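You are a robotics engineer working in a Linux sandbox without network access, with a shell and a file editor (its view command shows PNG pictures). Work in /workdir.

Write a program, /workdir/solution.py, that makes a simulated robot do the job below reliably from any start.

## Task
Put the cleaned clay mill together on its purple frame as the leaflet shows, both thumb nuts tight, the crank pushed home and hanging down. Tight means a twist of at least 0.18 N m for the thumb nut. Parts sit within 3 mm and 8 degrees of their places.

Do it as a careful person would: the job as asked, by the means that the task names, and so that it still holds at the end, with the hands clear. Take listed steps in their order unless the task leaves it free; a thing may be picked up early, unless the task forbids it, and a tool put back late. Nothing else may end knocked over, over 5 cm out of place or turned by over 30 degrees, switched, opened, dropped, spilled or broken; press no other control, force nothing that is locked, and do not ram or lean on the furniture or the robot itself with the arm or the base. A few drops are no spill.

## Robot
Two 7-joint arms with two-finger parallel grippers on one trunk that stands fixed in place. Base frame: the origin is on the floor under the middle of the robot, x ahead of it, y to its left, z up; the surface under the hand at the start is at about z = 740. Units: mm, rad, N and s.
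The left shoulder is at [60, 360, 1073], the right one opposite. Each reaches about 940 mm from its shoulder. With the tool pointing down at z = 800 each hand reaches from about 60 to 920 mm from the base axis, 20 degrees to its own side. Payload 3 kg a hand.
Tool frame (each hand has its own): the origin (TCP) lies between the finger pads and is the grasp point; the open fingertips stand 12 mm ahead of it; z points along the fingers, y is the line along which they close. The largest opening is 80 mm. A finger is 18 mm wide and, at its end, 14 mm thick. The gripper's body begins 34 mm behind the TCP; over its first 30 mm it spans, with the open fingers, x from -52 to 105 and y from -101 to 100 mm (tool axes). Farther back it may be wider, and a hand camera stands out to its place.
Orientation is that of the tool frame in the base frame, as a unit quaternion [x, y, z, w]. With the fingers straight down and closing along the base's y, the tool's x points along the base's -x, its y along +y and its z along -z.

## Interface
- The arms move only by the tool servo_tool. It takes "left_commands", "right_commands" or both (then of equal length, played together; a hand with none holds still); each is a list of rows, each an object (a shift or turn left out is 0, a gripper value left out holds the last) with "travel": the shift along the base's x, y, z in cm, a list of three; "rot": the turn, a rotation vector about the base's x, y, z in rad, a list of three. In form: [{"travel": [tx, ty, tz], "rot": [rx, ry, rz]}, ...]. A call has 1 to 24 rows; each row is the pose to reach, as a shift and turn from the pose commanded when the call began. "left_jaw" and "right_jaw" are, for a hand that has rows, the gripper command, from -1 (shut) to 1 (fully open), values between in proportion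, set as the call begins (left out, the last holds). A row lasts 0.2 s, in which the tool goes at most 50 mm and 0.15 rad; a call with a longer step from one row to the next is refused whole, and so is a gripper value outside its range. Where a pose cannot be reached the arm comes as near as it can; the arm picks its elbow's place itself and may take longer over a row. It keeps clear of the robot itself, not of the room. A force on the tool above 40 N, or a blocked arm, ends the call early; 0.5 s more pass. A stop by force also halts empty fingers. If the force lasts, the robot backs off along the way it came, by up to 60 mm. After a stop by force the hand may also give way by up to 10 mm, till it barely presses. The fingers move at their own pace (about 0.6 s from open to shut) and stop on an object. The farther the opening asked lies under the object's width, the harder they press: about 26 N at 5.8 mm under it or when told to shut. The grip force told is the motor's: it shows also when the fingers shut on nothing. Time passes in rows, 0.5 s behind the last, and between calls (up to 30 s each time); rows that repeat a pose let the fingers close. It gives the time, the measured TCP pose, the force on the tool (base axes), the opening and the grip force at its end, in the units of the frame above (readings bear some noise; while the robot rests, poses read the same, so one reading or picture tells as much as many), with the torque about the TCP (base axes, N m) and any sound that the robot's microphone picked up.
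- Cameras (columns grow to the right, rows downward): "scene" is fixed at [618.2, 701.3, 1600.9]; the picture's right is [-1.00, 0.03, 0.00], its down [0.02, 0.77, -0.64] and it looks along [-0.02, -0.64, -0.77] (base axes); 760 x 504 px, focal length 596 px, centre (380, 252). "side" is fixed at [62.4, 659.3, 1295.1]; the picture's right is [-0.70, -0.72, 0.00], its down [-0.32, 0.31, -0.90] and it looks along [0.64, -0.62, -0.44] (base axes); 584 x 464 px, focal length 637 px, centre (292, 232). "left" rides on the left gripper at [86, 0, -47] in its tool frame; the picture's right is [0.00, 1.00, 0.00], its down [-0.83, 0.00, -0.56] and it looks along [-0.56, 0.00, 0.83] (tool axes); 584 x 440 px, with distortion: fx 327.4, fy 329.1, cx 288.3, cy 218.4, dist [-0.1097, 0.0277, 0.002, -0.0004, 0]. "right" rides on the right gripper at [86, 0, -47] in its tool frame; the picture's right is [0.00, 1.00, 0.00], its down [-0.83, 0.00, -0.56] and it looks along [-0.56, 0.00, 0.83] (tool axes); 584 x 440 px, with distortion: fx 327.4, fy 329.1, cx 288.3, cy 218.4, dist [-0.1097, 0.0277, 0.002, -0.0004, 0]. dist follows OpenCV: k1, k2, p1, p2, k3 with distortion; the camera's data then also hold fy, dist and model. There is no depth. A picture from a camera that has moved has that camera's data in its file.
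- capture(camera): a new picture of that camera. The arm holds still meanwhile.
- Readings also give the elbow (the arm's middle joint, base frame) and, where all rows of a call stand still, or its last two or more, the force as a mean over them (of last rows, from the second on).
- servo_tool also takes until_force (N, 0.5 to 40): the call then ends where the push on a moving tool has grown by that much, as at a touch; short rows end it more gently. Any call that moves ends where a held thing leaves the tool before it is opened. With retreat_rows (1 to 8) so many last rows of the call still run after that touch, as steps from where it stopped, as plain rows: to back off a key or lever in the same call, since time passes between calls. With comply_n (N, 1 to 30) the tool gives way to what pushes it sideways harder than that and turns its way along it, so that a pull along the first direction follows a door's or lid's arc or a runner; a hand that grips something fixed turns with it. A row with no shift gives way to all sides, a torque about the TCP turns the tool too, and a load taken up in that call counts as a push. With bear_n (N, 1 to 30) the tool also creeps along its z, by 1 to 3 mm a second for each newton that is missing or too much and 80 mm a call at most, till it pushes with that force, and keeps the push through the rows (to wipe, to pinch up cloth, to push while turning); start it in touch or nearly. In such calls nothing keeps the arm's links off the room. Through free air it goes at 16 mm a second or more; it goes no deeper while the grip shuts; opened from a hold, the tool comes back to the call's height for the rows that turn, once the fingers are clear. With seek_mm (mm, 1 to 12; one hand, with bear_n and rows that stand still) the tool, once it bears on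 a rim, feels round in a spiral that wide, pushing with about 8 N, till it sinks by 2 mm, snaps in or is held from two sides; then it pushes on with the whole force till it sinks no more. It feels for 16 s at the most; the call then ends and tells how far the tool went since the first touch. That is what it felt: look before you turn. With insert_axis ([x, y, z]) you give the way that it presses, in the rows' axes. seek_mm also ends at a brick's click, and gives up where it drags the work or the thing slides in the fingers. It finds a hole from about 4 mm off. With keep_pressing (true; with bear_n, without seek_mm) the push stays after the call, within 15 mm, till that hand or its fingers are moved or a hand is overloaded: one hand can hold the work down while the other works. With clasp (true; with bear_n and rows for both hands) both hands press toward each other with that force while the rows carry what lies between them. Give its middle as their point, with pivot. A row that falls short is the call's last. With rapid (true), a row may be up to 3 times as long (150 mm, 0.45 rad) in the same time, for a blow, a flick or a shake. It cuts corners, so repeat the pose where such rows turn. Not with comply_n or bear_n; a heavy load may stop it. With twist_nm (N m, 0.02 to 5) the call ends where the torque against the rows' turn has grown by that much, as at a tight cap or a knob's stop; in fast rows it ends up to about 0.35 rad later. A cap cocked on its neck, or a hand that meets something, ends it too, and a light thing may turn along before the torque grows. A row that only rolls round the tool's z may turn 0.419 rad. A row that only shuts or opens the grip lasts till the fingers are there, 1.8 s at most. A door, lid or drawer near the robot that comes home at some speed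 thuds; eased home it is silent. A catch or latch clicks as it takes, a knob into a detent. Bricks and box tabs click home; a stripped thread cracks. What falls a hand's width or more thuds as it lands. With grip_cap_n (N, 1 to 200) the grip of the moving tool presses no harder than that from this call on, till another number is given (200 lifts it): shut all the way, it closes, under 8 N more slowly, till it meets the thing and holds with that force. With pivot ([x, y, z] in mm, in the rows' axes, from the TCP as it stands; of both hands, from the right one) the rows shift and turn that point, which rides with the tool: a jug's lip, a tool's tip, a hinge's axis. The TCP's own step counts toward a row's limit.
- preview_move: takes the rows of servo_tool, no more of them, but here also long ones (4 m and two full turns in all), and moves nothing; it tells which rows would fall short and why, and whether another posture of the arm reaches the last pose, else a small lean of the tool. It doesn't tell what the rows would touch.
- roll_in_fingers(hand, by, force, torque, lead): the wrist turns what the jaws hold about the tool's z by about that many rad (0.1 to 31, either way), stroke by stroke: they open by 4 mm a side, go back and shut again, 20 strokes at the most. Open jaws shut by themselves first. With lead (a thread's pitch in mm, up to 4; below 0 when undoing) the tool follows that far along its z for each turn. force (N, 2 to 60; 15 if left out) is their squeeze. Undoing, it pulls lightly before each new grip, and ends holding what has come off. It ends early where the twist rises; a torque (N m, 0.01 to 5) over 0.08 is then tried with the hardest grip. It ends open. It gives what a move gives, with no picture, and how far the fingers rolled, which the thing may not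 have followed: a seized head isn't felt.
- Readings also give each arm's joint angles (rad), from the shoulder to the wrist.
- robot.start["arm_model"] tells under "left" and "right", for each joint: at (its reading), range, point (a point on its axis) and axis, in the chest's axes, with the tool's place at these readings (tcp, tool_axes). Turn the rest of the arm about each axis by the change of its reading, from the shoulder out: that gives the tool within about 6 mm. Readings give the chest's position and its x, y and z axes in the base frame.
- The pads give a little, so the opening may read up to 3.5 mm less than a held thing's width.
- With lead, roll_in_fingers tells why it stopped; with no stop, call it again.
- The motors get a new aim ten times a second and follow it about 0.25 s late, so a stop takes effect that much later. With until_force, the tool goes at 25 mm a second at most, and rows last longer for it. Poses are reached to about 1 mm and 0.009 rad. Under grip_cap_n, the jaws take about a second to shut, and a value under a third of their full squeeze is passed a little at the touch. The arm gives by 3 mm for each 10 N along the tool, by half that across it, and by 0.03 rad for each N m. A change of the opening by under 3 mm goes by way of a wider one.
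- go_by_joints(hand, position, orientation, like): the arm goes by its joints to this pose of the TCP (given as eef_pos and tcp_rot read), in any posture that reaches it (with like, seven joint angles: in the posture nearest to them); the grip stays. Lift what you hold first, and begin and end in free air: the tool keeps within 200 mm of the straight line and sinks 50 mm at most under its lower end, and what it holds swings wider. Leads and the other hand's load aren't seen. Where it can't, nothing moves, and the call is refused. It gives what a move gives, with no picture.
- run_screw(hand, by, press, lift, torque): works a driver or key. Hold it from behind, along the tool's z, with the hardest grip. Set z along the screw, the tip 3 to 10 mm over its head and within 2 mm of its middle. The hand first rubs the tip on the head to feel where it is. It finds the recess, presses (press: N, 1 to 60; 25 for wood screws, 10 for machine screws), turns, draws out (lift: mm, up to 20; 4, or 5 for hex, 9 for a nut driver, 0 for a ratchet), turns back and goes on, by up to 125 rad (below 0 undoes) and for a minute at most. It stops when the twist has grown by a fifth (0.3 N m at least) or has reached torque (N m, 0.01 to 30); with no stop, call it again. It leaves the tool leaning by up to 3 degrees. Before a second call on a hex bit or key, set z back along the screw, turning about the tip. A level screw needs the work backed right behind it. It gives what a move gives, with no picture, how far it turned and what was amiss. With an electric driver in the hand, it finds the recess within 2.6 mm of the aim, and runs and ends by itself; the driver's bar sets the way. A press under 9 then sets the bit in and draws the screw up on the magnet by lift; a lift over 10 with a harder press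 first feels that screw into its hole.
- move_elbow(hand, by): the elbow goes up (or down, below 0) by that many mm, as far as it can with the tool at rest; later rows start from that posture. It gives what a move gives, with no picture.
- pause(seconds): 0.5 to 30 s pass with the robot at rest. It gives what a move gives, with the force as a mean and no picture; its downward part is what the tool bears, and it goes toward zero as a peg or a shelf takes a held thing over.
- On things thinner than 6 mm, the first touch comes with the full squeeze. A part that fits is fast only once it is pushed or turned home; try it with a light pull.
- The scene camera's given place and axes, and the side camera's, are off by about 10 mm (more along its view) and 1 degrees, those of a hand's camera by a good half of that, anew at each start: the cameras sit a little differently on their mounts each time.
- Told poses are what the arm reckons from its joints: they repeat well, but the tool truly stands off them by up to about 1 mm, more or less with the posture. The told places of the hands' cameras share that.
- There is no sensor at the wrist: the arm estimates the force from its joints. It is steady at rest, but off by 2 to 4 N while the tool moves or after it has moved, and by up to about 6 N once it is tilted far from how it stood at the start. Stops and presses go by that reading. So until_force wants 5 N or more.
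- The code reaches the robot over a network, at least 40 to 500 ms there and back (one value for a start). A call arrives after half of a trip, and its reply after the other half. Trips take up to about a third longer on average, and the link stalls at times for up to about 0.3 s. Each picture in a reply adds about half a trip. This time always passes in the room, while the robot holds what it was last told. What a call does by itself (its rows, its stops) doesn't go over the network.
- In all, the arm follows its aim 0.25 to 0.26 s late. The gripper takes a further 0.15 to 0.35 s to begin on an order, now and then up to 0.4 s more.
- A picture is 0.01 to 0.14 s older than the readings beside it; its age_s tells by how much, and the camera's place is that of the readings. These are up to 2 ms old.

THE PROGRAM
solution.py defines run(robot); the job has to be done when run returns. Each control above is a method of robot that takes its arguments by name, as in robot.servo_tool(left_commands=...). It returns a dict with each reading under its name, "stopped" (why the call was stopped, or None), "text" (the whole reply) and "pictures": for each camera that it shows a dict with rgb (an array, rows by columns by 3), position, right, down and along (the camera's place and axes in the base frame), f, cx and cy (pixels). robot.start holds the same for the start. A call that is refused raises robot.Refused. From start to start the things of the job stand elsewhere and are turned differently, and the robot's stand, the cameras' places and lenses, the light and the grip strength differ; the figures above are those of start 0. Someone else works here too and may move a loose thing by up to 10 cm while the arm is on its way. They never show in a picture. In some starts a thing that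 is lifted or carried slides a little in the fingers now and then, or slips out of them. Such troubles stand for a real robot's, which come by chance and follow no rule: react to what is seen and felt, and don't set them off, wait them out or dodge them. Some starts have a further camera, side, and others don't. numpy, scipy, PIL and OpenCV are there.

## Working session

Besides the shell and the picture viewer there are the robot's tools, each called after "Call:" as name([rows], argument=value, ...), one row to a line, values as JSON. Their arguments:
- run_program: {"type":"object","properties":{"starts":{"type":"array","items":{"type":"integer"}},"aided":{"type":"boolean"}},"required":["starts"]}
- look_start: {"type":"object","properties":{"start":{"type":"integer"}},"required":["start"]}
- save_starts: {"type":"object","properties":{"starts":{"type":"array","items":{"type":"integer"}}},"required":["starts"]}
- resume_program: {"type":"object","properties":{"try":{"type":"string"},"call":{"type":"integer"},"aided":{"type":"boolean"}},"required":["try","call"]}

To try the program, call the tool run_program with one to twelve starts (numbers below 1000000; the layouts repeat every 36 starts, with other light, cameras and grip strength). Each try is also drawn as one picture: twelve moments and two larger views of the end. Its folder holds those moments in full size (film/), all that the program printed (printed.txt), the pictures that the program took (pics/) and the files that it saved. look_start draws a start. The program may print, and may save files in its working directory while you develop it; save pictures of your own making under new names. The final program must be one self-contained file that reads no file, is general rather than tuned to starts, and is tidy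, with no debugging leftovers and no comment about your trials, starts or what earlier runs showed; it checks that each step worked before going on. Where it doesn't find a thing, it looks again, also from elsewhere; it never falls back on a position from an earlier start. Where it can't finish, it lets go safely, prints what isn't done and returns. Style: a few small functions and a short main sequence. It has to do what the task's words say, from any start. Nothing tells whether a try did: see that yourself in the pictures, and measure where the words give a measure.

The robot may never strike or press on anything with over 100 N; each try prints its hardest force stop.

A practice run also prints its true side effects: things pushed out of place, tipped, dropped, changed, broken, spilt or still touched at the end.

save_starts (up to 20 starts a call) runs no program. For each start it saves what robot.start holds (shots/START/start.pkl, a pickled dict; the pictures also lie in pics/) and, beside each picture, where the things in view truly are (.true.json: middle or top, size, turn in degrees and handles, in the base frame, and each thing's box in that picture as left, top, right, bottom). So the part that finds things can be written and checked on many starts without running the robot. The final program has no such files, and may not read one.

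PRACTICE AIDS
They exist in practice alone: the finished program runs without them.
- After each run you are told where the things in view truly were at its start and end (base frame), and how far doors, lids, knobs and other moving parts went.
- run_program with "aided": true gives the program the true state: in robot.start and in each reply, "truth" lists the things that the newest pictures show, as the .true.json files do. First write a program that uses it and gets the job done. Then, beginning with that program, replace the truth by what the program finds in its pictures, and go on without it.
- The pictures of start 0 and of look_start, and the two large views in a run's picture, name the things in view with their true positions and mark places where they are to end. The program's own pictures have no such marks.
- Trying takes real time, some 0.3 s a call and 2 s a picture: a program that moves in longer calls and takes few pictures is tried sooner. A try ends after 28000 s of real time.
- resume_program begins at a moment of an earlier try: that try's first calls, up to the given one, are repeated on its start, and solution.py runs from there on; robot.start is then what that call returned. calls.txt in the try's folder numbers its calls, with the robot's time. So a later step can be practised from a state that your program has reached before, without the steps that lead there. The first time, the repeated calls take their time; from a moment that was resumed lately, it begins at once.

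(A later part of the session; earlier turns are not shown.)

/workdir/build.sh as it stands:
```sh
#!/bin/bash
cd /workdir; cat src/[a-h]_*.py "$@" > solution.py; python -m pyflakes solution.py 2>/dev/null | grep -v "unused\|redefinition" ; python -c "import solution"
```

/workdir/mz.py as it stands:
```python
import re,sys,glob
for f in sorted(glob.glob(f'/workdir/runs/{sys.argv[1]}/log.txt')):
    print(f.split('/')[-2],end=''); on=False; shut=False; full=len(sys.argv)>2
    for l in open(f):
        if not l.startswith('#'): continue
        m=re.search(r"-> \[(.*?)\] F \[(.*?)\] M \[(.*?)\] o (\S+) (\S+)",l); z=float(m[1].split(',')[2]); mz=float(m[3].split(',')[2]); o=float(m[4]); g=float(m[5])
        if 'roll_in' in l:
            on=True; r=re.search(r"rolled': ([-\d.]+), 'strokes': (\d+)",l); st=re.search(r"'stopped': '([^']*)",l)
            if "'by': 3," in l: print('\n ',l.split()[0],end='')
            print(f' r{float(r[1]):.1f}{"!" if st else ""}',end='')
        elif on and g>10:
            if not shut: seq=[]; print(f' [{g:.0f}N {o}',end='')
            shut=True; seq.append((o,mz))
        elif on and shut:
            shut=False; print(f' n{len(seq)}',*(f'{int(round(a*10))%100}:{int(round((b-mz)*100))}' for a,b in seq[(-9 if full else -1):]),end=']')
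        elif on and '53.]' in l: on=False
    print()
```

Call:
run_program(starts=[396,399,403,405,409,411,412,414,415,417,418,420])

```text
start 396: the program ran to its end; ended at 1101 s after 339 calls; force stops 0; side effects: none; picture: runs/031_start396/film.png
truly, at the start (base frame, mm): steel roller middle [652.0, 289.0, 763.0], turned -170.0 degrees; scraper plate middle [551.0, 271.0, 771.0], turned -80.0 degrees; bearing cover middle [930.0, -205.0, 745.0], turned -131.0 degrees; steel roller middle [708.0, 298.0, 763.0], turned 10.0 degrees; scraper plate middle [595.0, 278.0, 771.0], turned -80.0 degrees; bearing cover middle [508.0, 57.0, 745.0], turned 123.0 degrees; catch tray middle [825.0, -174.0, 749.0], turned -88.0 degrees; crank handle middle [583.0, -164.0, 749.0], turned -87.0 degrees; thumb nut middle [698.0, -183.0, 748.0], turned -123.0 degrees; thumb nut middle [667.0, -237.0, 748.0], turned 81.0 degrees; drying rest middle [630.0, 285.0, 750.0], turned -80.0 degrees; black daisy bead middle [625.0, -417.0, 759.0], turned 127.0 degrees; pink round bead middle [685.0, -394.0, 756.0], turned -159.0 degrees; pen blank middle [795.0, -405.0, 822.0], turned -90.0 degrees; yellow drum bead middle [685.0, -440.0, 757.0], turned 164.0 degrees; silver end cap middle [625.0, -463.0, 756.0], turned 90.0 degrees
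truly, at the end (base frame, mm): steel roller middle [718.0, 0.0, 831.0], turned 0.0 degrees; scraper plate middle [663.0, 1.0, 823.0], turned -90.0 degrees; bearing cover middle [705.0, -88.0, 851.0], turned 90.0 degrees; steel roller middle [692.0, 0.0, 831.0], turned 180.0 degrees; scraper plate middle [747.0, 0.0, 823.0], turned -90.0 degrees; bearing cover middle [705.0, 89.0, 851.0], turned -90.0 degrees; catch tray middle [705.0, 0.0, 755.0], turned -90.0 degrees; crank handle middle [691.0, -112.0, 800.0], turned -90.0 degrees; thumb nut middle [705.0, 88.0, 864.0], turned 105.0 degrees; thumb nut middle [705.0, -88.0, 864.0], turned -118.0 degrees; silver end cap middle [625.0, -463.0, 756.0], turned 90.0 degrees; black daisy bead middle [625.0, -417.0, 759.0], turned 127.0 degrees; bead board middle [655.0, -440.0, 748.0], turned -90.0 degrees; purple round bead middle [685.0, -486.0, 757.0], turned 90.0 degrees; yellow drum bead middle [685.0, -440.0, 757.0], turned 164.0 degrees; pink round bead middle [685.0, -394.0, 756.0], turned -159.0 degrees
aside40 tra rol rol scr scr cov cov nut nut cra cpu 124 rss 285

start 399: the program ran to its end; ended at 1232 s after 378 calls; force stops 0; side effects: none; picture: runs/031_start399/film.png
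truly, at the start (base frame, mm): steel roller middle [675.0, 341.0, 763.0], turned -145.0 degrees; scraper plate middle [591.0, 282.0, 771.0], turned -55.0 degrees; bearing cover middle [782.0, -137.0, 745.0], turned 172.0 degrees; steel roller middle [722.0, 374.0, 763.0], turned 35.0 degrees; scraper plate middle [628.0, 308.0, 771.0], turned -55.0 degrees; bearing cover middle [573.0, 9.0, 745.0], turned 22.0 degrees; catch tray middle [914.0, -160.0, 749.0], turned 178.0 degrees; crank handle middle [599.0, -127.0, 749.0], turned -95.0 degrees; thumb nut middle [482.0, 90.0, 748.0], turned 53.0 degrees; thumb nut middle [449.0, -53.0, 748.0], turned -66.0 degrees; black daisy bead middle [625.0, -317.0, 759.0], turned 127.0 degrees; pink round bead middle [685.0, -294.0, 756.0], turned -159.0 degrees; silver end cap middle [625.0, -363.0, 756.0], turned 90.0 degrees; drying rest middle [657.0, 328.0, 750.0], turned -55.0 degrees; yellow drum bead middle [685.0, -340.0, 757.0], turned 164.0 degrees; bead board middle [655.0, -340.0, 748.0], turned -90.0 degrees
truly, at the end (base frame, mm): steel roller middle [719.0, 100.0, 831.0], turned -180.0 degrees; scraper plate middle [663.0, 100.0, 823.0], turned -90.0 degrees; bearing cover middle [705.0, 188.0, 851.0], turned 90.0 degrees; steel roller middle [692.0, 101.0, 831.0], turned 180.0 degrees; scraper plate middle [747.0, 100.0, 823.0], turned -90.0 degrees; bearing cover middle [706.0, 13.0, 851.0], turned -90.0 degrees; catch tray middle [705.0, 100.0, 755.0], turned 90.0 degrees; crank handle middle [690.0, -12.0, 800.0], turned -90.0 degrees; thumb nut middle [705.0, 188.0, 864.0], turned 46.0 degrees; thumb nut middle [705.0, 12.0, 864.0], turned 111.0 degrees; silver end cap middle [625.0, -363.0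, 756.0], turned 90.0 degrees; black daisy bead middle [625.0, -317.0, 759.0], turned 127.0 degrees; purple round bead middle [685.0, -386.0, 757.0], turned 90.0 degrees; bead board middle [655.0, -340.0, 748.0], turned -90.0 degrees; drying rest middle [657.0, 329.0, 750.0], turned -55.0 degrees; yellow drum bead middle [685.0, -340.0, 757.0], turned 164.0 degrees
aside39 tra rol rol scr scr [167 cover is no longer where it was] cov aside216 cov nut nut cra cpu 125 rss 313

start 403: the program ran to its end; ended at 5756 s after 2806 calls; force stops 2, the hardest at 41 N; side effects: none; picture: runs/031_start403/film.png
truly, at the start (base frame, mm): steel roller middle [755.0, 225.0, 763.0], turned 165.0 degrees; scraper plate middle [656.0, 253.0, 771.0], turned -105.0 degrees; bearing cover middle [856.0, -37.0, 745.0], turned -168.0 degrees; steel roller middle [810.0, 210.0, 763.0], turned -15.0 degrees; scraper plate middle [699.0, 241.0, 771.0], turned -105.0 degrees; bearing cover middle [831.0, -274.0, 745.0], turned -58.0 degrees; catch tray middle [818.0, -184.0, 749.0], turned 2.0 degrees; crank handle middle [597.0, -118.0, 749.0], turned -68.0 degrees; thumb nut middle [545.0, 238.0, 748.0], turned -32.0 degrees; thumb nut middle [444.0, -139.0, 748.0], turned -158.0 degrees; drying rest middle [734.0, 231.0, 750.0], turned -105.0 degrees
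truly, at the end (base frame, mm): steel roller middle [768.0, 1.0, 831.0], turned 0.0 degrees; scraper plate middle [713.0, 0.0, 823.0], turned -90.0 degrees; bearing cover middle [756.0, 88.0, 851.0], turned -90.0 degrees; steel roller middle [742.0, 0.0, 831.0], turned -180.0 degrees; scraper plate middle [797.0, 0.0, 823.0], turned 90.0 degrees; bearing cover middle [754.0, -88.0, 851.0], turned -91.0 degrees; catch tray middle [756.0, 1.0, 755.0], turned -90.0 degrees; crank handle middle [597.0, -118.0, 749.0], turned -68.0 degrees; thumb nut middle [755.0, 88.0, 864.0], turned -105.0 degrees; thumb nut middle [755.0, -88.0, 864.0], turned -151.0 degrees; silver end cap middle [675.0, -463.0, 756.0], turned 90.0 degrees; black daisy bead middle [675.0, -417.0, 759.0], turned 127.0 degrees; bead board middle [705.0, -440.0, 748.0], turned -90.0 degrees; purple round bead middle [735.0, -486.0, 757.0], turned 90.0 degrees; yellow drum bead middle [735.0, -440.0, 757.0], turned 164.0 degrees
aside39 tra drag62 [76 right arm was stopped on its way: out of reach] aside90 rol rol scr scr cov cov nut [304 nut slipped out of fingers] drag316 drag332 drag346 [347 right arm was stopped on its way: out of reach] drag349 drag363 [364 right arm was stopped on its way: out of reach] drag366 [367 right arm was stopped on its way: out of reach] drag369 [370 right arm was stopped on its way: out of reach] drag372 aside393 [413 nut did not go in] [758 thumb nut does not get tight] [1163 thumb nut does not get tight] [1577 thumb nut does not get tight] [1982 thumb nut does not get tight] [2397 thumb nut does not get tight] [2803 thumb nut does not get tight] [2805 giving up: too many mishaps in one step. Not in place: crank, nut] cpu 365 rss 305

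start 405: the program ran to its end; ended at 968 s after 351 calls; force stops 0; side effects: none; picture: runs/031_start405/film.png
truly, at the start (base frame, mm): steel roller middle [649.0, 352.0, 763.0], turned 172.0 degrees; scraper plate middle [547.0, 365.0, 771.0], turned -98.0 degrees; bearing cover middle [557.0, 29.0, 745.0], turned 21.0 degrees; steel roller middle [705.0, 344.0, 763.0], turned -8.0 degrees; scraper plate middle [591.0, 359.0, 771.0], turned -98.0 degrees; bearing cover middle [797.0, -93.0, 745.0], turned 6.0 degrees; catch tray middle [915.0, -187.0, 749.0], turned -178.0 degrees; crank handle middle [604.0, -139.0, 749.0], turned -116.0 degrees; thumb nut middle [611.0, 158.0, 748.0], turned 167.0 degrees; thumb nut middle [803.0, -210.0, 748.0], turned -8.0 degrees; black daisy bead middle [675.0, -317.0, 759.0], turned 127.0 degrees; pink round bead middle [735.0, -294.0, 756.0], turned -159.0 degrees; drying rest middle [626.0, 355.0, 750.0], turned -98.0 degrees; pen blank middle [845.0, -305.0, 822.0], turned -90.0 degrees; yellow drum bead middle [735.0, -340.0, 757.0], turned 164.0 degrees; silver end cap middle [675.0, -363.0, 756.0], turned 90.0 degrees
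truly, at the end (base frame, mm): steel roller middle [741.0, 101.0, 831.0], turned 0.0 degrees; scraper plate middle [713.0, 100.0, 823.0], turned -90.0 degrees; bearing cover middle [755.0, 188.0, 851.0], turned 90.0 degrees; steel roller middle [769.0, 101.0, 831.0], turned -180.0 degrees; scraper plate middle [797.0, 101.0, 823.0], turned -90.0 degrees; bearing cover middle [755.0, 12.0, 851.0], turned -90.0 degrees; catch tray middle [755.0, 100.0, 755.0], turned -90.0 degrees; crank handle middle [742.0, -12.0, 800.0], turned -90.0 degrees; thumb nut middle [755.0, 188.0, 864.0], turned 98.0 degrees; thumb nut middle [755.0, 12.0, 864.0], turned 160.0 degrees; drying rest middle [625.0, 355.0, 750.0], turned -98.0 degrees; silver end cap middle [675.0, -363.0, 756.0], turned 90.0 degrees; black daisy bead middle [675.0, -317.0, 759.0], turned 127.0 degrees
aside40 tra rol [97 roller slipped out of fingers] rol scr scr cov cov nut nut cra cpu 114 rss 306

start 409: the program ran to its end; ended at 1030 s after 355 calls; force stops 0; side effects: none; picture: runs/031_start409/film.png
truly, at the start (base frame, mm): steel roller middle [656.0, 243.0, 763.0], turned -159.0 degrees; scraper plate middle [560.0, 206.0, 771.0], turned -69.0 degrees; bearing cover middle [489.0, -45.0, 745.0], turned 18.0 degrees; steel roller middle [709.0, 264.0, 763.0], turned 21.0 degrees; scraper plate middle [602.0, 223.0, 771.0], turned -69.0 degrees; bearing cover middle [769.0, -242.0, 745.0], turned 8.0 degrees; catch tray middle [927.0, -232.0, 749.0], turned -24.0 degrees; crank handle middle [575.0, -254.0, 749.0], turned -89.0 degrees; thumb nut middle [496.0, -206.0, 748.0], turned -4.0 degrees; thumb nut middle [665.0, -163.0, 748.0], turned 86.0 degrees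; drying rest middle [635.0, 235.0, 750.0], turned -69.0 degrees; black daisy bead middle [625.0, -417.0, 759.0], turned 127.0 degrees; pink round bead middle [685.0, -394.0, 756.0], turned -159.0 degrees; pen blank middle [795.0, -405.0, 822.0], turned -90.0 degrees; yellow drum bead middle [685.0, -440.0, 757.0], turned 164.0 degrees; silver end cap middle [625.0, -463.0, 756.0], turned 90.0 degrees
truly, at the end (base frame, mm): steel roller middle [692.0, 0.0, 831.0], turned 180.0 degrees; scraper plate middle [663.0, 1.0, 823.0], turned -90.0 degrees; bearing cover middle [705.0, 88.0, 851.0], turned 90.0 degrees; steel roller middle [718.0, 0.0, 831.0], turned 0.0 degrees; scraper plate middle [747.0, 1.0, 823.0], turned -90.0 degrees; bearing cover middle [705.0, -88.0, 851.0], turned -90.0 degrees; catch tray middle [705.0, 1.0, 755.0], turned 90.0 degrees; crank handle middle [690.0, -112.0, 800.0], turned -91.0 degrees; thumb nut middle [705.0, 88.0, 864.0], turned -14.0 degrees; thumb nut middle [705.0, -88.0, 864.0], turned -42.0 degrees; silver end cap middle [625.0, -463.0, 756.0], turned 90.0 degrees; black daisy bead middle [625.0, -417.0, 759.0], turned 127.0 degrees; bead board middle [655.0, -440.0, 748.0], turned -90.0 degrees; purple round bead middle [685.0, -486.0, 757.0], turned 90.0 degrees; yellow drum bead middle [685.0, -440.0, 757.0], turned 164.0 degrees; pink round bead middle [685.0, -394.0, 756.0], turned -159.0 degrees
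aside39 [52 tray slipped out of fingers] tra rol rol scr scr cov cov nut nut cra cpu 121 rss 308

start 411: the program ran to its end; ended at 1216 s after 403 calls; force stops 0; side effects: none; picture: runs/031_start411/film.png
truly, at the start (base frame, mm): steel roller middle [742.0, 326.0, 763.0], turned -176.0 degrees; scraper plate middle [639.0, 318.0, 771.0], turned -86.0 degrees; bearing cover middle [705.0, -133.0, 745.0], turned 66.0 degrees; steel roller middle [798.0, 330.0, 763.0], turned 4.0 degrees; scraper plate middle [684.0, 321.0, 771.0], turned -86.0 degrees; bearing cover middle [716.0, -247.0, 745.0], turned 33.0 degrees; catch tray middle [925.0, -190.0, 749.0], turned 60.0 degrees; crank handle middle [584.0, -125.0, 749.0], turned -107.0 degrees; thumb nut middle [619.0, 185.0, 748.0], turned -139.0 degrees; thumb nut middle [578.0, 64.0, 748.0], turned -16.0 degrees; black daisy bead middle [625.0, -367.0, 759.0], turned 127.0 degrees; pink round bead middle [685.0, -344.0, 756.0], turned -159.0 degrees; drying rest middle [719.0, 324.0, 750.0], turned -86.0 degrees; silver end cap middle [625.0, -413.0, 756.0], turned 90.0 degrees; bead board middle [655.0, -390.0, 748.0], turned -90.0 degrees; yellow drum bead middle [685.0, -390.0, 757.0], turned 164.0 degrees
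truly, at the end (base frame, mm): steel roller middle [718.0, 50.0, 831.0], turned 0.0 degrees; scraper plate middle [663.0, 50.0, 823.0], turned -90.0 degrees; bearing cover middle [705.0, 138.0, 851.0], turned -90.0 degrees; steel roller middle [692.0, 50.0, 831.0], turned 180.0 degrees; scraper plate middle [747.0, 51.0, 823.0], turned -90.0 degrees; bearing cover middle [705.0, -37.0, 851.0], turned -90.0 degrees; catch tray middle [706.0, 50.0, 755.0], turned -90.0 degrees; crank handle middle [691.0, -62.0, 800.0], turned -90.0 degrees; thumb nut middle [705.0, -38.0, 864.0], turned -88.0 degrees; thumb nut middle [705.0, 138.0, 864.0], turned -22.0 degrees; silver end cap middle [625.0, -413.0, 756.0], turned 90.0 degrees; black daisy bead middle [625.0, -367.0, 759.0], turned 127.0 degrees; bead board middle [655.0, -390.0, 748.0], turned -90.0 degrees; purple round bead middle [685.0, -436.0, 757.0], turned 90.0 degrees; yellow drum bead middle [685.0, -390.0, 757.0], turned 164.0 degrees; pink round bead middle [685.0, -344.0, 756.0], turned -159.0 degrees
aside39 tra rol aside99 rol scr scr cov cov nut nut [368 crank is no longer where it was] cra cpu 129 rss 312

start 412: the program ran to its end; ended at 1040 s after 338 calls; force stops 0; side effects: none; picture: runs/031_start412/film.png
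truly, at the start (base frame, mm): steel roller middle [703.0, 154.0, 763.0], turned 160.0 degrees; scraper plate middle [606.0, 189.0, 771.0], turned -110.0 degrees; bearing cover middle [396.0, -268.0, 745.0], turned -69.0 degrees; steel roller middle [757.0, 135.0, 763.0], turned -20.0 degrees; scraper plate middle [649.0, 174.0, 771.0], turned -110.0 degrees; bearing cover middle [780.0, -310.0, 745.0], turned 30.0 degrees; catch tray middle [945.0, -307.0, 749.0], turned 154.0 degrees; crank handle middle [621.0, -286.0, 749.0], turned -75.0 degrees; thumb nut middle [577.0, -55.0, 748.0], turned 77.0 degrees; thumb nut middle [587.0, -392.0, 748.0], turned 162.0 degrees; drying rest middle [682.0, 162.0, 750.0], turned -110.0 degrees; leaflet middle [919.0, 10.0, 873.0], turned -91.0 degrees; black daisy bead middle [625.0, -517.0, 759.0], turned 127.0 degrees; pink round bead middle [685.0, -494.0, 756.0], turned -159.0 degrees
truly, at the end (base frame, mm): steel roller middle [719.0, -100.0, 831.0], turned 0.0 degrees; scraper plate middle [747.0, -99.0, 823.0], turned -90.0 degrees; bearing cover middle [706.0, -188.0, 851.0], turned -90.0 degrees; steel roller middle [691.0, -101.0, 831.0], turned -180.0 degrees; scraper plate middle [663.0, -100.0, 823.0], turned -90.0 degrees; bearing cover middle [704.0, -12.0, 851.0], turned -90.0 degrees; catch tray middle [705.0, -100.0, 755.0], turned -90.0 degrees; crank handle middle [691.0, -212.0, 800.0], turned -90.0 degrees; thumb nut middle [705.0, -12.0, 864.0], turned 5.0 degrees; thumb nut middle [705.0, -188.0, 864.0], turned -31.0 degrees; black daisy bead middle [625.0, -517.0, 759.0], turned 127.0 degrees; silver end cap middle [625.0, -563.0, 756.0], turned 90.0 degrees; bead board middle [655.0,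 -540.0, 748.0], turned -90.0 degrees; pink round bead middle [685.0, -494.0, 756.0], turned -159.0 degrees; yellow drum bead middle [685.0, -540.0, 757.0], turned 164.0 degrees; purple round bead middle [685.0, -586.0, 757.0], turned 90.0 degrees
aside39 tra rol rol scr scr cov cov nut nut cra cpu 114 rss 281

start 414: the program ran to its end; ended at 1264 s after 387 calls; force stops 0; side effects: none; picture: runs/031_start414/film.png
truly, at the start (base frame, mm): steel roller middle [648.0, 285.0, 763.0], turned -150.0 degrees; scraper plate middle [559.0, 234.0, 771.0], turned -60.0 degrees; bearing cover middle [502.0, -42.0, 745.0], turned -81.0 degrees; steel roller middle [697.0, 314.0, 763.0], turned 30.0 degrees; scraper plate middle [598.0, 257.0, 771.0], turned -60.0 degrees; bearing cover middle [581.0, -168.0, 745.0], turned 90.0 degrees; catch tray middle [858.0, -231.0, 749.0], turned -162.0 degrees; crank handle middle [707.0, -176.0, 749.0], turned -79.0 degrees; thumb nut middle [534.0, 113.0, 748.0], turned -99.0 degrees; thumb nut middle [491.0, 22.0, 748.0], turned -132.0 degrees; black daisy bead middle [625.0, -367.0, 759.0], turned 127.0 degrees; drying rest middle [628.0, 274.0, 750.0], turned -60.0 degrees; pink round bead middle [685.0, -344.0, 756.0], turned -159.0 degrees; silver end cap middle [625.0, -413.0, 756.0], turned 90.0 degrees; yellow drum bead middle [685.0, -390.0, 757.0], turned 164.0 degrees; bead board middle [655.0, -390.0, 748.0], turned -90.0 degrees
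truly, at the end (base frame, mm): steel roller middle [691.0, 50.0, 831.0], turned 0.0 degrees; scraper plate middle [663.0, 51.0, 823.0], turned -90.0 degrees; bearing cover middle [704.0, 138.0, 851.0], turned 90.0 degrees; steel roller middle [718.0, 50.0, 831.0], turned 0.0 degrees; scraper plate middle [747.0, 51.0, 823.0], turned -90.0 degrees; bearing cover middle [705.0, -38.0, 851.0], turned -90.0 degrees; catch tray middle [705.0, 51.0, 755.0], turned -90.0 degrees; crank handle middle [690.0, -62.0, 800.0], turned -90.0 degrees; thumb nut middle [705.0, 138.0, 864.0], turned -175.0 degrees; thumb nut middle [705.0, -38.0, 864.0], turned 37.0 degrees; silver end cap middle [625.0, -413.0, 756.0], turned 90.0 degrees; black daisy bead middle [625.0, -367.0, 759.0], turned 127.0 degrees; bead board middle [655.0, -390.0, 748.0], turned -90.0 degrees; purple round bead middle [685.0, -436.0, 757.0], turned 90.0 degrees; yellow drum bead middle [685.0, -390.0, 757.0], turned 164.0 degrees; pink round bead middle [685.0, -344.0, 756.0], turned -159.0 degrees
tra rol rol scr scr cov cov nut nut cra cpu 115 rss 281

start 415: the program ran to its end; ended at 868 s after 335 calls; force stops 0; side effects: cs tray is still touched; picture: runs/031_start415/film.png
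truly, at the start (base frame, mm): steel roller middle [713.0, 230.0, 763.0], turned -179.0 degrees; scraper plate middle [610.0, 229.0, 771.0], turned -89.0 degrees; bearing cover middle [780.0, -250.0, 745.0], turned 52.0 degrees; steel roller middle [770.0, 230.0, 763.0], turned 1.0 degrees; scraper plate middle [655.0, 229.0, 771.0], turned -89.0 degrees; bearing cover middle [561.0, 12.0, 745.0], turned -113.0 degrees; catch tray middle [528.0, -132.0, 749.0], turned -170.0 degrees; crank handle middle [542.0, -252.0, 749.0], turned -104.0 degrees; thumb nut middle [485.0, 97.0, 748.0], turned -52.0 degrees; thumb nut middle [799.0, 51.0, 748.0], turned -131.0 degrees; pink round bead middle [685.0, -394.0, 756.0], turned -159.0 degrees; pen blank middle [795.0, -405.0, 822.0], turned -90.0 degrees; black daisy bead middle [625.0, -417.0, 759.0], turned 127.0 degrees; drying rest middle [691.0, 229.0, 750.0], turned -89.0 degrees; yellow drum bead middle [685.0, -440.0, 757.0], turned 164.0 degrees; bead board middle [655.0, -440.0, 748.0], turned -90.0 degrees
truly, at the end (base frame, mm): steel roller middle [713.0, 230.0, 763.0], turned -179.0 degrees; scraper plate middle [610.0, 229.0, 771.0], turned -89.0 degrees; bearing cover middle [780.0, -250.0, 745.0], turned 52.0 degrees; steel roller middle [770.0, 230.0, 763.0], turned 1.0 degrees; scraper plate middle [655.0, 229.0, 771.0], turned -89.0 degrees; bearing cover middle [561.0, 12.0, 745.0], turned -113.0 degrees; catch tray middle [413.0, 459.0, 1040.0], turned 141.0 degrees; crank handle middle [542.0, -252.0, 749.0], turned -104.0 degrees; thumb nut middle [485.0, 97.0, 748.0], turned -52.0 degrees; thumb nut middle [452.0, 21.0, 748.0], turned 169.0 degrees; silver end cap middle [625.0, -463.0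, 756.0], turned 90.0 degrees; black daisy bead middle [625.0, -417.0, 759.0], turned 127.0 degrees; bead board middle [655.0, -440.0, 748.0], turned -90.0 degrees; purple round bead middle [685.0, -486.0, 757.0], turned 90.0 degrees; yellow drum bead middle [685.0, -440.0, 757.0], turned 164.0 degrees; pink round bead middle [685.0, -394.0, 756.0], turned -159.0 degrees
aside40 [54 right arm was stopped on its way: stopped in row 7 (right hand): held thing left tool] [72 right arm was stopped on its way: stopped in row 13 (right hand): held thing left tool] [116 tray does not sit in its place] [141 tray is nowhere to be seen] [165 tray is nowhere to be seen] [190 tray is nowhere to be seen] [213 tray is nowhere to be seen] [236 tray is nowhere to be seen] [259 tray is nowhere to be seen] [282 tray is nowhere to be seen] [307 tray is nowhere to be seen] [331 tray is nowhere to be seen] [333 giving up: too many mishaps in one step. Not in place: tray, cover, cover, roller, roller, crank, scraper, scraper, nut,] cpu 204 rss 332

start 417: the program ran to its end; ended at 1114 s after 389 calls; force stops 0; side effects: none; picture: runs/031_start417/film.png
truly, at the start (base frame, mm): steel roller middle [725.0, 251.0, 763.0], turned -163.0 degrees; scraper plate middle [626.0, 221.0, 771.0], turned -73.0 degrees; bearing cover middle [654.0, -244.0, 745.0], turned 71.0 degrees; steel roller middle [779.0, 267.0, 763.0], turned 17.0 degrees; scraper plate middle [669.0, 234.0, 771.0], turned -73.0 degrees; bearing cover middle [509.0, -350.0, 745.0], turned -87.0 degrees; catch tray middle [905.0, -358.0, 749.0], turned 123.0 degrees; crank handle middle [505.0, -267.0, 749.0], turned -108.0 degrees; thumb nut middle [453.0, -19.0, 748.0], turned 171.0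 degrees; thumb nut middle [527.0, 73.0, 748.0], turned 161.0 degrees; drying rest middle [703.0, 244.0, 750.0], turned -73.0 degrees; leaflet middle [939.0, 40.0, 873.0], turned -90.0 degrees
truly, at the end (base frame, mm): steel roller middle [718.0, -51.0, 831.0], turned 0.0 degrees; scraper plate middle [663.0, -50.0, 823.0], turned -90.0 degrees; bearing cover middle [705.0, -139.0, 851.0], turned -90.0 degrees; steel roller middle [691.0, -51.0, 831.0], turned -180.0 degrees; scraper plate middle [747.0, -49.0, 823.0], turned -90.0 degrees; bearing cover middle [705.0, 38.0, 851.0], turned 90.0 degrees; catch tray middle [705.0, -50.0, 755.0], turned -90.0 degrees; crank handle middle [691.0, -162.0, 800.0], turned -90.0 degrees; thumb nut middle [705.0, -138.0, 864.0], turned -78.0 degrees; thumb nut middle [705.0, 38.0, 864.0], turned -93.0 degrees; black daisy bead middle [625.0, -467.0, 759.0], turned 127.0 degrees; silver end cap middle [625.0, -513.0, 756.0], turned 90.0 degrees; bead board middle [655.0, -490.0, 748.0], turned -90.0 degrees; yellow drum bead middle [685.0, -490.0, 757.0], turned 164.0 degrees; pink round bead middle [685.0, -444.0, 756.0], turned -159.0 degrees; purple round bead middle [685.0, -536.0, 757.0], turned 90.0 degrees
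aside39 tra rol rol scr scr cov [198 cover is no longer where it was] cov nut nut cra cpu 121 rss 301

start 418: the program ran to its end; ended at 1236 s after 433 calls; force stops 0; side effects: none; picture: runs/031_start418/film.png
truly, at the start (base frame, mm): steel roller middle [710.0, 293.0, 763.0], turned -146.0 degrees; scraper plate middle [624.0, 236.0, 771.0], turned -56.0 degrees; bearing cover middle [548.0, -37.0, 745.0], turned 134.0 degrees; steel roller middle [757.0, 325.0, 763.0], turned 34.0 degrees; scraper plate middle [661.0, 261.0, 771.0], turned -56.0 degrees; bearing cover middle [672.0, -286.0, 745.0], turned 175.0 degrees; catch tray middle [776.0, -238.0, 749.0], turned -51.0 degrees; crank handle middle [591.0, -216.0, 749.0], turned -80.0 degrees; thumb nut middle [593.0, -295.0, 748.0], turned -42.0 degrees; thumb nut middle [606.0, -125.0, 748.0], turned -172.0 degrees; drying rest middle [691.0, 281.0, 750.0], turned -56.0 degrees; black daisy bead middle [625.0, -417.0, 759.0], turned 127.0 degrees; pink round bead middle [685.0, -394.0, 756.0], turned -159.0 degrees; pen blank middle [795.0, -405.0, 822.0], turned -90.0 degrees; yellow drum bead middle [685.0, -440.0, 757.0], turned 164.0 degrees; silver end cap middle [625.0, -463.0, 756.0], turned 90.0 degrees
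truly, at the end (base frame, mm): steel roller middle [718.0, 0.0, 831.0], turned 0.0 degrees; scraper plate middle [747.0, -1.0, 823.0], turned -90.0 degrees; bearing cover middle [705.0, 88.0, 851.0], turned 90.0 degrees; steel roller middle [691.0, 0.0, 831.0], turned -180.0 degrees; scraper plate middle [663.0, 0.0, 823.0], turned -90.0 degrees; bearing cover middle [706.0, -88.0, 851.0], turned -90.0 degrees; catch tray middle [705.0, 0.0, 755.0], turned 90.0 degrees; crank handle middle [690.0, -112.0, 800.0], turned -90.0 degrees; thumb nut middle [705.0, -88.0, 864.0], turned 130.0 degrees; thumb nut middle [705.0, 88.0, 864.0], turned -152.0 degrees; silver end cap middle [625.0, -463.0, 756.0], turned 90.0 degrees; black daisy bead middle [625.0, -417.0, 759.0], turned 127.0 degrees; bead board middle [655.0, -440.0, 748.0], turned -90.0 degrees; purple round bead middle [685.0, -486.0, 757.0], turned 90.0 degrees; yellow drum bead middle [685.0, -440.0, 757.0], turned 164.0 degrees; pink round bead middle [685.0, -394.0, 756.0], turned -159.0 degrees
tra rol rol scr scr [155 cover slipped out of fingers] [172 cover is no longer where it was] [196 left arm was stopped on its way: stopped in row 11 (left hand): held thing left tool] cov cov [256 left arm was stopped on its way: stopped in row 16 (left hand): held thing left tool] nut nut [394 crank slipped out of fingers] cra cpu 143 rss 303

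start 420: the program ran to its end; ended at 1187 s after 383 calls; force stops 0; side effects: none; picture: runs/031_start420/film.png
truly, at the start (base frame, mm): steel roller middle [622.0, 127.0, 763.0], turned -149.0 degrees; scraper plate middle [534.0, 74.0, 771.0], turned -59.0 degrees; bearing cover middle [755.0, -339.0, 745.0], turned 143.0 degrees; steel roller middle [671.0, 156.0, 763.0], turned 31.0 degrees; scraper plate middle [572.0, 97.0, 771.0], turned -59.0 degrees; bearing cover middle [614.0, -248.0, 745.0], turned -129.0 degrees; catch tray middle [933.0, -287.0, 749.0], turned 31.0 degrees; crank handle middle [616.0, -379.0, 749.0], turned -70.0 degrees; thumb nut middle [399.0, -274.0, 748.0], turned 69.0 degrees; thumb nut middle [570.0, -161.0, 748.0], turned -169.0 degrees; drying rest middle [603.0, 115.0, 750.0], turned -59.0 degrees; black daisy bead middle [625.0, -517.0, 759.0], turned 127.0 degrees; pink round bead middle [685.0, -494.0, 756.0], turned -159.0 degrees; silver end cap middle [625.0, -563.0, 756.0], turned 90.0 degrees; yellow drum bead middle [685.0, -540.0, 757.0], turned 164.0 degrees; bead board middle [655.0, -540.0, 748.0], turned -90.0 degrees
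truly, at the end (base frame, mm): steel roller middle [718.0, -100.0, 831.0], turned 0.0 degrees; scraper plate middle [663.0, -99.0, 823.0], turned -90.0 degrees; bearing cover middle [705.0, -13.0, 851.0], turned -90.0 degrees; steel roller middle [691.0, -101.0, 831.0], turned -180.0 degrees; scraper plate middle [747.0, -100.0, 823.0], turned -90.0 degrees; bearing cover middle [706.0, -187.0, 851.0], turned -90.0 degrees; catch tray middle [706.0, -100.0, 755.0], turned 90.0 degrees; crank handle middle [690.0, -212.0, 800.0], turned -90.0 degrees; thumb nut middle [705.0, -188.0, 864.0], turned 44.0 degrees; thumb nut middle [705.0, -12.0, 864.0], turned 118.0 degrees; black daisy bead middle [625.0, -517.0, 759.0], turned 127.0 degrees; silver end cap middle [625.0, -563.0, 756.0], turned 90.0 degrees; bead board middle [655.0, -540.0, 748.0], turned -90.0 degrees; pink round bead middle [685.0, -494.0, 756.0], turned -159.0 degrees; yellow drum bead middle [685.0, -540.0, 757.0], turned 164.0 degrees; purple round bead middle [685.0, -586.0, 757.0], turned 90.0 degrees
aside39 [54 right arm was stopped on its way: stopped in row 12 (right hand): held thing left tool] tra rol rol scr scr [187 cover is no longer where it was] cov cov nut nut aside353 cra cpu 133 rss 309
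```

```bash
cd /workdir; cp -r src tmp/src_031; ./build.sh; ./lg.sh 031_start403 400 432 200 | grep -v "^ v"; python mz.py '031_start403' | cut -c1-700
```

```text
#401 t1337 r 2r [1.2 -4.9 -9.9] -> [531.5 -65.1 799.3] o 37.7 0.0 {hardest press of base trunk or arm so far: 54 N stops so far: 5}
#402 t1340 r 10r [-0.1 0.1 -44.9] {uf: 8.0} -> [531.3 -64.7 754.7] o 37.7 0.1 {hardest press of base trunk or arm so far: 54 N stops so far: 5}
#403 t1342 r 5r [0. 0. 0.] {jaw: -1.0} -> [531.3 -64.7 754.7] o 26.0 45.0 {hardest press of base trunk or arm so far: 54 N stops so far: 5}
#404 t1344 r 5r [0. 0. 30.] -> [531.6 -64.7 784.4] o 26.0 45.1 {hardest press of base trunk or arm so far: 54 N stops so far: 5}
#406 t1351 r 19r [222.2 -22.6 114.3] -> [753.5 -87.7 898.7] o 26.0 45.6 {hardest press of base trunk or arm so far: 54 N stops so far: 5}
#408 t1354 r 4r [0.6 -0.4 -14.4] -> [753.7 -87.8 884.2] o 26.0 45.3 {hardest press of base trunk or arm so far: 54 N stops so far: 5}
#410 t1356 r 2r [-0.5 -0. 0.2] -> [753.8 -87.9 884.5] o 26.0 45.4 {hardest press of base trunk or arm so far: 54 N stops so far: 5}
#411 t1361 r 22r [0. 0. -7.5] {uf: 14} -> [754.0 -87.9 879.7] o 26.0 45.1 {hardest press of base trunk or arm so far: 54 N stops so far: 5}
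#412 t1363 r 2r [0. 0. 0.] {uf: 8} -> [754.0 -87.9 879.7] o 26.0 45.6 {hardest press of base trunk or arm so far: 54 N stops so far: 5}
#413 t1364 r 3r [-0. -0. 7.5] -> [753.5 -88.1 884.8] o 26.0 45.0 {hardest press of base trunk or arm so far: 54 N stops so far: 5}
PRINT the nut did not go in; trying again
#414 t1365 l 2r [0. 0. 0.] -> [399.8 470.1 1050.2] o 80.0 0.1 {hardest press of base trunk or arm so far: 54 N stops so far: 5}
#415 t1366 r 2r [0. 0. 20.] -> [753.6 -88.3 904.9] o 26.0 44.8 {hardest press of base trunk or arm so far: 54 N stops so far: 5}
#416 t1369 r 6r [-0. 0. -5.9] -> [753.5 -87.8 898.5] o 26.0 45.0 {hardest press of base trunk or arm so far: 54 N stops so far: 5}
#418 t1371 r 4r [0.5 -0.1 -14.1] -> [753.8 -87.9 885.3] o 26.0 44.8 {hardest press of base trunk or arm so far: 54 N stops so far: 5}
#420 t1373 r 2r [0.2 0.1 0.4] -> [753.7 -88.0 885.3] o 26.0 45.4 {hardest press of base trunk or arm so far: 54 N stops so far: 5}
#421 t1379 r 22r [0. 0. -7.5] {uf: 14} -> [754.7 -88.1 879.6] F [-1.6 -1.9 6.0] o 26.0 45.1 {hardest press of base trunk or arm so far: 54 N stops so far: 5}
#422 t1380 r 2r [0. 0. 0.] {uf: 8} -> [754.8 -88.1 879.6] F [-1.3 -1.7 5.7] o 26.0 44.6 {hardest press of base trunk or arm so far: 54 N stops so far: 5}
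#423 t1388 r roll_in_fingers {hand: right by: 3 force: 15 torque: 0.23 lead: 1.0} -> [753.0 -89.8 873.5] o 41.5 0.0 {hardest press of base trunk or arm so far: 54 N stops so far: 5 fingers rolled: 3.0
#424 t1394 r 24r [1.4 2.3 2.5] -> [753.5 -87.4 875.1] o 41.5 0.1 {hardest press of base trunk or arm so far: 54 N stops so far: 5}
#425 t1395 r 2r [0.1 0.1 0.1] -> [754.4 -87.4 875.5] o 41.5 0.0 {hardest press of base trunk or arm so far: 54 N stops so far: 5}
#426 t1466 r roll_in_fingers {hand: right by: 31 force: 15 torque: 0.23 lead: 1.0} -> [754.5 -87.2 875.7] o 39.4 0.0 {hardest press of base trunk or arm so far: 54 N stops so far: 5 fingers rolled: 20
#427 t1471 r 24r [-0. -0.1 -1.6] -> [754.5 -87.5 873.7] o 39.4 0.0 {hardest press of base trunk or arm so far: 54 N stops so far: 5}
#428 t1476 r 19r [-0. -0.1 -1.3] -> [754.8 -87.5 872.5] o 39.4 0.0 {hardest press of base trunk or arm so far: 54 N stops so far: 5}
#429 t1544 r roll_in_fingers {hand: right by: 31 force: 15 torque: 0.23 lead: 1.0} -> [755.2 -88.4 871.5] o 42.1 0.0 {hardest press of base trunk or arm so far: 54 N stops so far: 5 fingers rolled: 20
#430 t1550 r 24r [-0.4 0.6 -0.6] -> [754.9 -87.7 870.7] o 42.1 0.0 {hardest press of base trunk or arm so far: 54 N stops so far: 5}
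#431 t1555 r 19r [-0.3 0.4 -0.5] -> [753.8 -87.1 869.8] o 42.1 0.1 {hardest press of base trunk or arm so far: 54 N stops so far: 5}
#432 t1560 r 24r [0. 0. 0.] -> [754.1 -86.9 869.9] o 42.1 0.0 {hardest press of base trunk or arm so far: 54 N stops so far: 5}
031_start403
  #255 r3.0 r19.7 r15.1! [29N 27.3 n26 57:34] [45N 26.9 n3 0:20] [35N 0.0 n2 0:-8] [35N 0.0 n8 0:23] [35N 0.0 n1 0:54] [34N 0.0 n7 0:14] [32N 0.0 n1 0:38] [32N 0.0 n2 0:14] [32N 0.0 n1 0:3] [35N 0.0 n6 0:6] [45N 26.1 n5 56:0] [45N 26.0 n8 60:10] [45N 26.0
  #423 r3.0 n6 60:-10] r20.9 r20.9 [27N 27.0 n36 73:-8]
  #471 r3.0 [28N 25.4 n36 54:3]
  #512 r3.0 [29N 27.0 n36 70:-6]
  #553 r3.0 [26N 25.9 n36 54:-1]
  #595 r3.0 [29N 26.3 n36 63:-3]
  #636 r3.0 [27N 26.8 n36 67:-2]
  #677 r3.0 [27N 26.7 n36 67:-2]
  #718 r3.0 [27N 26.5 n36 65:3]
  #764 r3.0 [26N 27.0 n36 70:-7]
  #804 r3.0 [26N 25.6 n36 54:1]
  #844 r3.0 [29N 27.0 n36 70:4]
  #884 r3.0 [30N 25.7 n36 56:-4]
  #924 r3.0 [28N 26.7 n36 67:12]
  #964 r3.0 [26N 26.7 n36 67:-4]
  #1004 r3.0 [25N 26.3 n36 63:4]
  #1044 r3.0 [29N 27.0 n36 70:-3]
  #1084 r3.0 [26N 25.4 n36 54:-4]
  #1124 r3.0 [30N 27.0 n36 70:-8]
  #1168 r3.0 [27N 25.4 n36 54:2]
  #1209 r3.0 [27N 27.2 n36 72:-3]
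  #1250 r3.0 [26N 25.7 n36 55:5]
  #1291 r3.0 [30N 27.0 n36 70:-1]
  #1332 r3.0 [30N 26.1 n36 61:-2]
  #1373 r3.0 [28N 26.8 n36 68:1]
  #1414 r3.0 [27N 26.7 n36 67:-5]
  #1455 r3.0 [27N 26.3 n36 63:-3]
  #1496 r3.0 [26N 27.0 n36 70:0]
  #1537 r3.0 [27N 25.4 n36 54:-6]
  #1583 r3.0 [25N 26.8 n36 68:0]
  #1623 r3.0 [27N 26.3 n36 63:1]
  #1663 r3.0 [24N 27.0 n36 70:4]
  #1703 r3.0 [27N 25.4 n36 54:-4]
  #1743 r3.0 [30N 27.0 n36 70:6]
  #1783 r3.0 [31N 26.0 n36 59:0]
  #1823 r3.0 [27N 26.8 n36 67:6]
  #1863 r3.0 [26N 26.5 n36 65:1]
  #1903 r3.0 [26N 26.9 n36 69:6]
  #1943 r3.0 [26N 26.4 n36 63:1]
  #1988 r3.0 [27N 25.7 n36 56:0]
  #2029 r3.0 [24N 27.2 n36 72:5]
  #2070 r3.0 [27N 25.4 n36 54:-3]
  #2111 r3.0 [30N 27.0 n36 70:-2]
  #2152 r3.0 [27N 25.5 n36 54:-3]
  #2193 r3.0 [31N 27.0 n36 70:7]
  #2234 r3.0 [27N 26.0 n36 59:3]
  #2275 r3.0 [25N 27.0 n36 70:-1]
  #2316 r3.0 [27N 26.4 n36 64:3]
  #2357 r3.0 [28N 26.9 n36 69:1]
  #2403 r3.0 [27N 25.4 n36 54:6]
  #2444 r3.0 [25N 27.2 n36 72:-3]
  #2484 r3.0 [26N 25.5 n36 54:-3]
  #2524 r3.0 [25N 27.2 n36 72:1]
  #2564 r3.0 [27N 26.0 n36 59:4]
  #2604 r3.0 [28N 27.0 n36 70:0]
  #2644 r3.0 [26N 26.3 n36 63:0]
  #2684 r3.0 [28N 26.9 n36 69:-4]
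  #2724 r3.0 [29N 26.4 n36 64:0]
  #2764 r3.0 [27N 26.5 n36 65:-5]
```

```bash
cd /workdir && ./lg.sh 031_start415 84 116 200 | grep -v "^ v"
```

```text
#84 t212 r 11r [103.1 42.7 -0.5] {jaw: 1.0} -> [621.5 -109.2 1018.4] o 79.9 0.1
FIND tray [77 79 82 85] rating 0.89 [551.74 -90.74 748.29 1.87 -3.43 70.2]
#86 t218 r move_elbow {hand: right by: 100} -> [621.4 -109.2 1018.5] o 79.9 0.0 {right OOR: row 1}
#87 t223 r 16r [-221.4 -360.8 31.5] -> [399.5 -470.4 1049.8] o 79.9 0.1
#88 t227 l 17r [159.1 -567.7 -238.1] {jaw: 0.73} -> [558.7 -97.9 811.7] o 69.5 0.1
#90 t228 l 2r [-3.8 2.5 -8.9] -> [555.4 -94.6 803.2] o 69.5 0.0
#91 t231 l 11r [-17.4 9. -40.6] {uf: 8.0} -> [538.0 -86.9 762.4] o 69.5 0.1
#92 t234 l 5r [0. 0. 0.] {jaw: -1.0} -> [537.5 -86.4 762.4] o 57.6 23.1
#93 t235 l 5r [0. 0. 30.] -> [538.0 -85.6 792.9] o 57.6 24.3
#95 t244 l 23r [16.4 71. 29.6] -> [554.8 -14.8 822.1] o 57.6 24.0
#96 t248 l 12r [149.8 0.3 0.] -> [703.8 -14.6 822.3] o 57.6 24.0
#98 t250 l 4r [-0.3 0.1 -13.7] -> [703.7 -14.6 808.0] o 57.6 24.5
#100 t252 l 2r [0.2 -0. -0.2] -> [703.7 -14.5 808.1] o 57.6 24.0
#101 t257 l 22r [0. -0. -7.5] {uf: 14} -> [704.0 -14.9 801.3] o 57.6 24.1
#102 t260 l 12r [0. -0. -32.5] {uf: 8} -> [704.4 -14.6 778.8] o 0.0 3.9 {stopped: " 9 (left hand): touch
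#103 t262 l 6r [-0.4 0. -10.5] {uf: 10} -> [703.7 -14.8 768.5] o 0.0 18.4
#104 t268 l 5r [0. 0. 0.] {jaw: 0.62} -> [704.0 -14.6 768.6] o 25.9 0.1
#105 t271 l 7r [-0. 3.5 52.2] -> [703.1 -10.9 819.9] o 25.9 0.1
#106 t276 l 20r [-43.6 19.3 121.7] {jaw: 1.0} -> [660.5 8.4 942.3] o 25.9 0.2
#108 t279 l move_elbow {hand: left by: 100} -> [660.5 8.4 942.4] o 25.9 0.0 {left OOR: row 1}
#109 t282 l 8r [21.7 31.3 -0.4] {jaw: 1.0} -> [681.4 39.7 941.7] o 25.9 0.1
#111 t287 l 15r [-282. 430.3 108.] -> [399.4 469.8 1049.4] o 25.9 0.1
#112 t289 r move_elbow {hand: right by: 100} -> [399.7 -469.9 1049.9] o 79.9 0.1 {right OOR: row 1}
#113 t293 r 15r [260.5 462.4 -107.9] {jaw: 1.0} -> [660.0 -7.2 942.1] o 79.9 0.1
#115 t296 r 8r [22.1 -31.5 -0.] {jaw: 1.0} -> [682.4 -39.7 941.6] o 79.9 0.1
PRINT the tray does not sit in its place; trying again
```

```bash
cd /workdir && grep "^#\(255\|258\|261\|411\|421\|423\|426\|429\|471\) " runs/031_start403/log.txt | sed "s/'hardest press[^,]*, trunk or arm so far': '54 N', //" | cut -c1-420; grep -il "crack" runs/*/log.txt; grep -oh "'sound[^}]*" runs/0[23]*/log.txt | sed 's/[0-9.]\+/N/g' | cut -c1-80 | sort | uniq -c | sort -rn | head; grep "^#" runs/031_start403/log.txt | awk '{k=substr($1,2)+0; if(k>=433&&k<=470) print}' | sed 's/.*-> \(\[[^]]*\]\) F \(\[[^]]*\]\) M \(\[[^]]*\]\) o \([0-9.]* [0-9.]*\).*/\3 \4/' | tr '\n' ';'
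```

```text
#255 t669 l roll_in_fingers {'hand': 'left', 'by': 3, 'force': 15, 'torque': 0.23, 'lead': 1.0} -> [756.3, 87.9, 876.4] F [-0.3, -0.5, 0.5] M [0.03, 0.0, -0.08] o 40.7 0.1 {'fingers rolled': 3.002, 'strokes': 2}
#258 t746 l roll_in_fingers {'hand': 'left', 'by': 31, 'force': 15, 'torque': 0.23, 'lead': 1.0} -> [755.0, 88.2, 874.3] F [-1.1, 0.9, 0.9] M [-0.01, -0.11, -0.12] o 41.7 0.0 {'fingers rolled': 19.722, 'strokes': 7}
#261 t820 l roll_in_fingers {'hand': 'left', 'by': 31, 'force': 15, 'torque': 0.23, 'lead': 1.0} -> [754.8, 87.5, 870.9] F [-0.9, 1.2, -0.9] M [-0.28, -0.26, -0.16] o 41.7 0.0 {'stopped': 'the twist at the wrist rose to the torque asked for', 'fingers rolled': 15.097, 'strokes': 7}
#411 t1361 r 22r [ 0.   0.  -7.5] {'until_force': 14} -> [754.0, -87.9, 879.7] F [0.1, -1.9, 3.0] M [0.0, 0.06, 0.24] o 26.0 45.1 {'stops so far': 5}
#421 t1379 r 22r [ 0.   0.  -7.5] {'until_force': 14} -> [754.7, -88.1, 879.6] F [-1.6, -1.9, 6.0] M [0.06, 0.06, 0.07] o 26.0 45.1 {'stops so far': 5}
#423 t1388 r roll_in_fingers {'hand': 'right', 'by': 3, 'force': 15, 'torque': 0.23, 'lead': 1.0} -> [753.0, -89.8, 873.5] F [0.3, -2.0, -0.4] M [0.11, 0.12, 0.12] o 41.5 0.0 {'stops so far': 5, 'fingers rolled': 3.002, 'strokes': 2}
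#426 t1466 r roll_in_fingers {'hand': 'right', 'by': 31, 'force': 15, 'torque': 0.23, 'lead': 1.0} -> [754.5, -87.2, 875.7] F [-0.2, -0.5, -0.6] M [-0.03, -0.11, 0.14] o 39.4 0.0 {'stops so far': 5, 'fingers rolled': 20.944, 'strokes': 7}
#429 t1544 r roll_in_fingers {'hand': 'right', 'by': 31, 'force': 15, 'torque': 0.23, 'lead': 1.0} -> [755.2, -88.4, 871.5] F [-0.1, -0.9, -0.7] M [-0.1, 0.02, 0.16] o 42.1 0.0 {'stops so far': 5, 'fingers rolled': 20.944, 'strokes': 7}
#471 t1643 r roll_in_fingers {'hand': 'right', 'by': 3, 'force': 15, 'torque': 0.23, 'lead': 1.0} -> [753.9, -87.7, 877.5] F [-0.1, -0.2, -0.1] M [-0.19, -0.04, 0.1] o 42.4 0.0 {'stops so far': '6, the hardest at 41 N', 'fingers rolled': 3.002, 'strokes': 3}
[-0.2, -0.08, 0.09] 42.1 0.2;[-0.05, -0.11, 0.07] 27.0 26.7;[0.05, -0.04, 0.16] 27.0 26.8;[-0.05, 0.08, 0.16] 27.0 26.8;[-0.07, 0.07, 0.15] 27.0 26.4;[-0.15, -0.06, 0.14] 27.0 26.5;[-0.17, 0.03, 0.14] 27.0 26.9;[-0.13, -0.08, 0.25] 27.0 26.5;[-0.05, 0.0, 0.08] 27.0 27.0;[0.13, 0.06, 0.26] 27.0 26.8;[-0.06, 0.03, 0.06] 27.0 26.7;[0.08, 0.05, 0.1] 27.0 27.1;[0.02, 0.19, 0.18] 27.0 26.6;[0.12, 0.09, 0.07] 27.0 27.0;[0.08, 0.06, 0.08] 27.0 26.5;[0.06, 0.08, 0.05] 27.0 26.5;[0.01, 0.02, 0.02] 27.0 26.4;[0.07, -0.05, -0.02] 27.0 26.9;[0.05, -0.11, 0.07] 27.0 26.8;[-0.01, -0.01, 0.06] 27.0 27.0;[-0.06, 0.02, 0.09] 27.0 26.9;[-0.05, -0.08, 0.1] 27.0 26.6;[-0.06, -0.08, 0.01] 27.2 26.6;[-0.04, -0.09, 0.1] 27.2 27.3;[-0.08, -0.17, 0.1] 27.2 27.6;[0.01, 0.11, 0.03] 27.0 26.7;[-0.03, 0.07, 0.06] 27.0 26.8;[-0.09, 0.03, 0.05] 27.0 27.2;[-0.08, -0.05, 0.01] 27.0 26.8;[-0.11, -0.1, 0.03] 27.0 26.8;[-0.14, -0.15, 0.06] 27.0 26.4;[-0.12, -0.07, -0.04] 27.0 27.0;[-0.11, -0.19, 0.05] 27.0 27.1;[-0.15, -0.25, 0.0] 27.0 26.4;[-0.3, -0.24, 0.04] 27.0 26.8;[-0.3, -0.29, 0.01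] 27.2 27.5;[-0.31, -0.31, 0.06] 27.3 28.1;[-0.27, -0.01, 0.14] 38.1 0.0;
```

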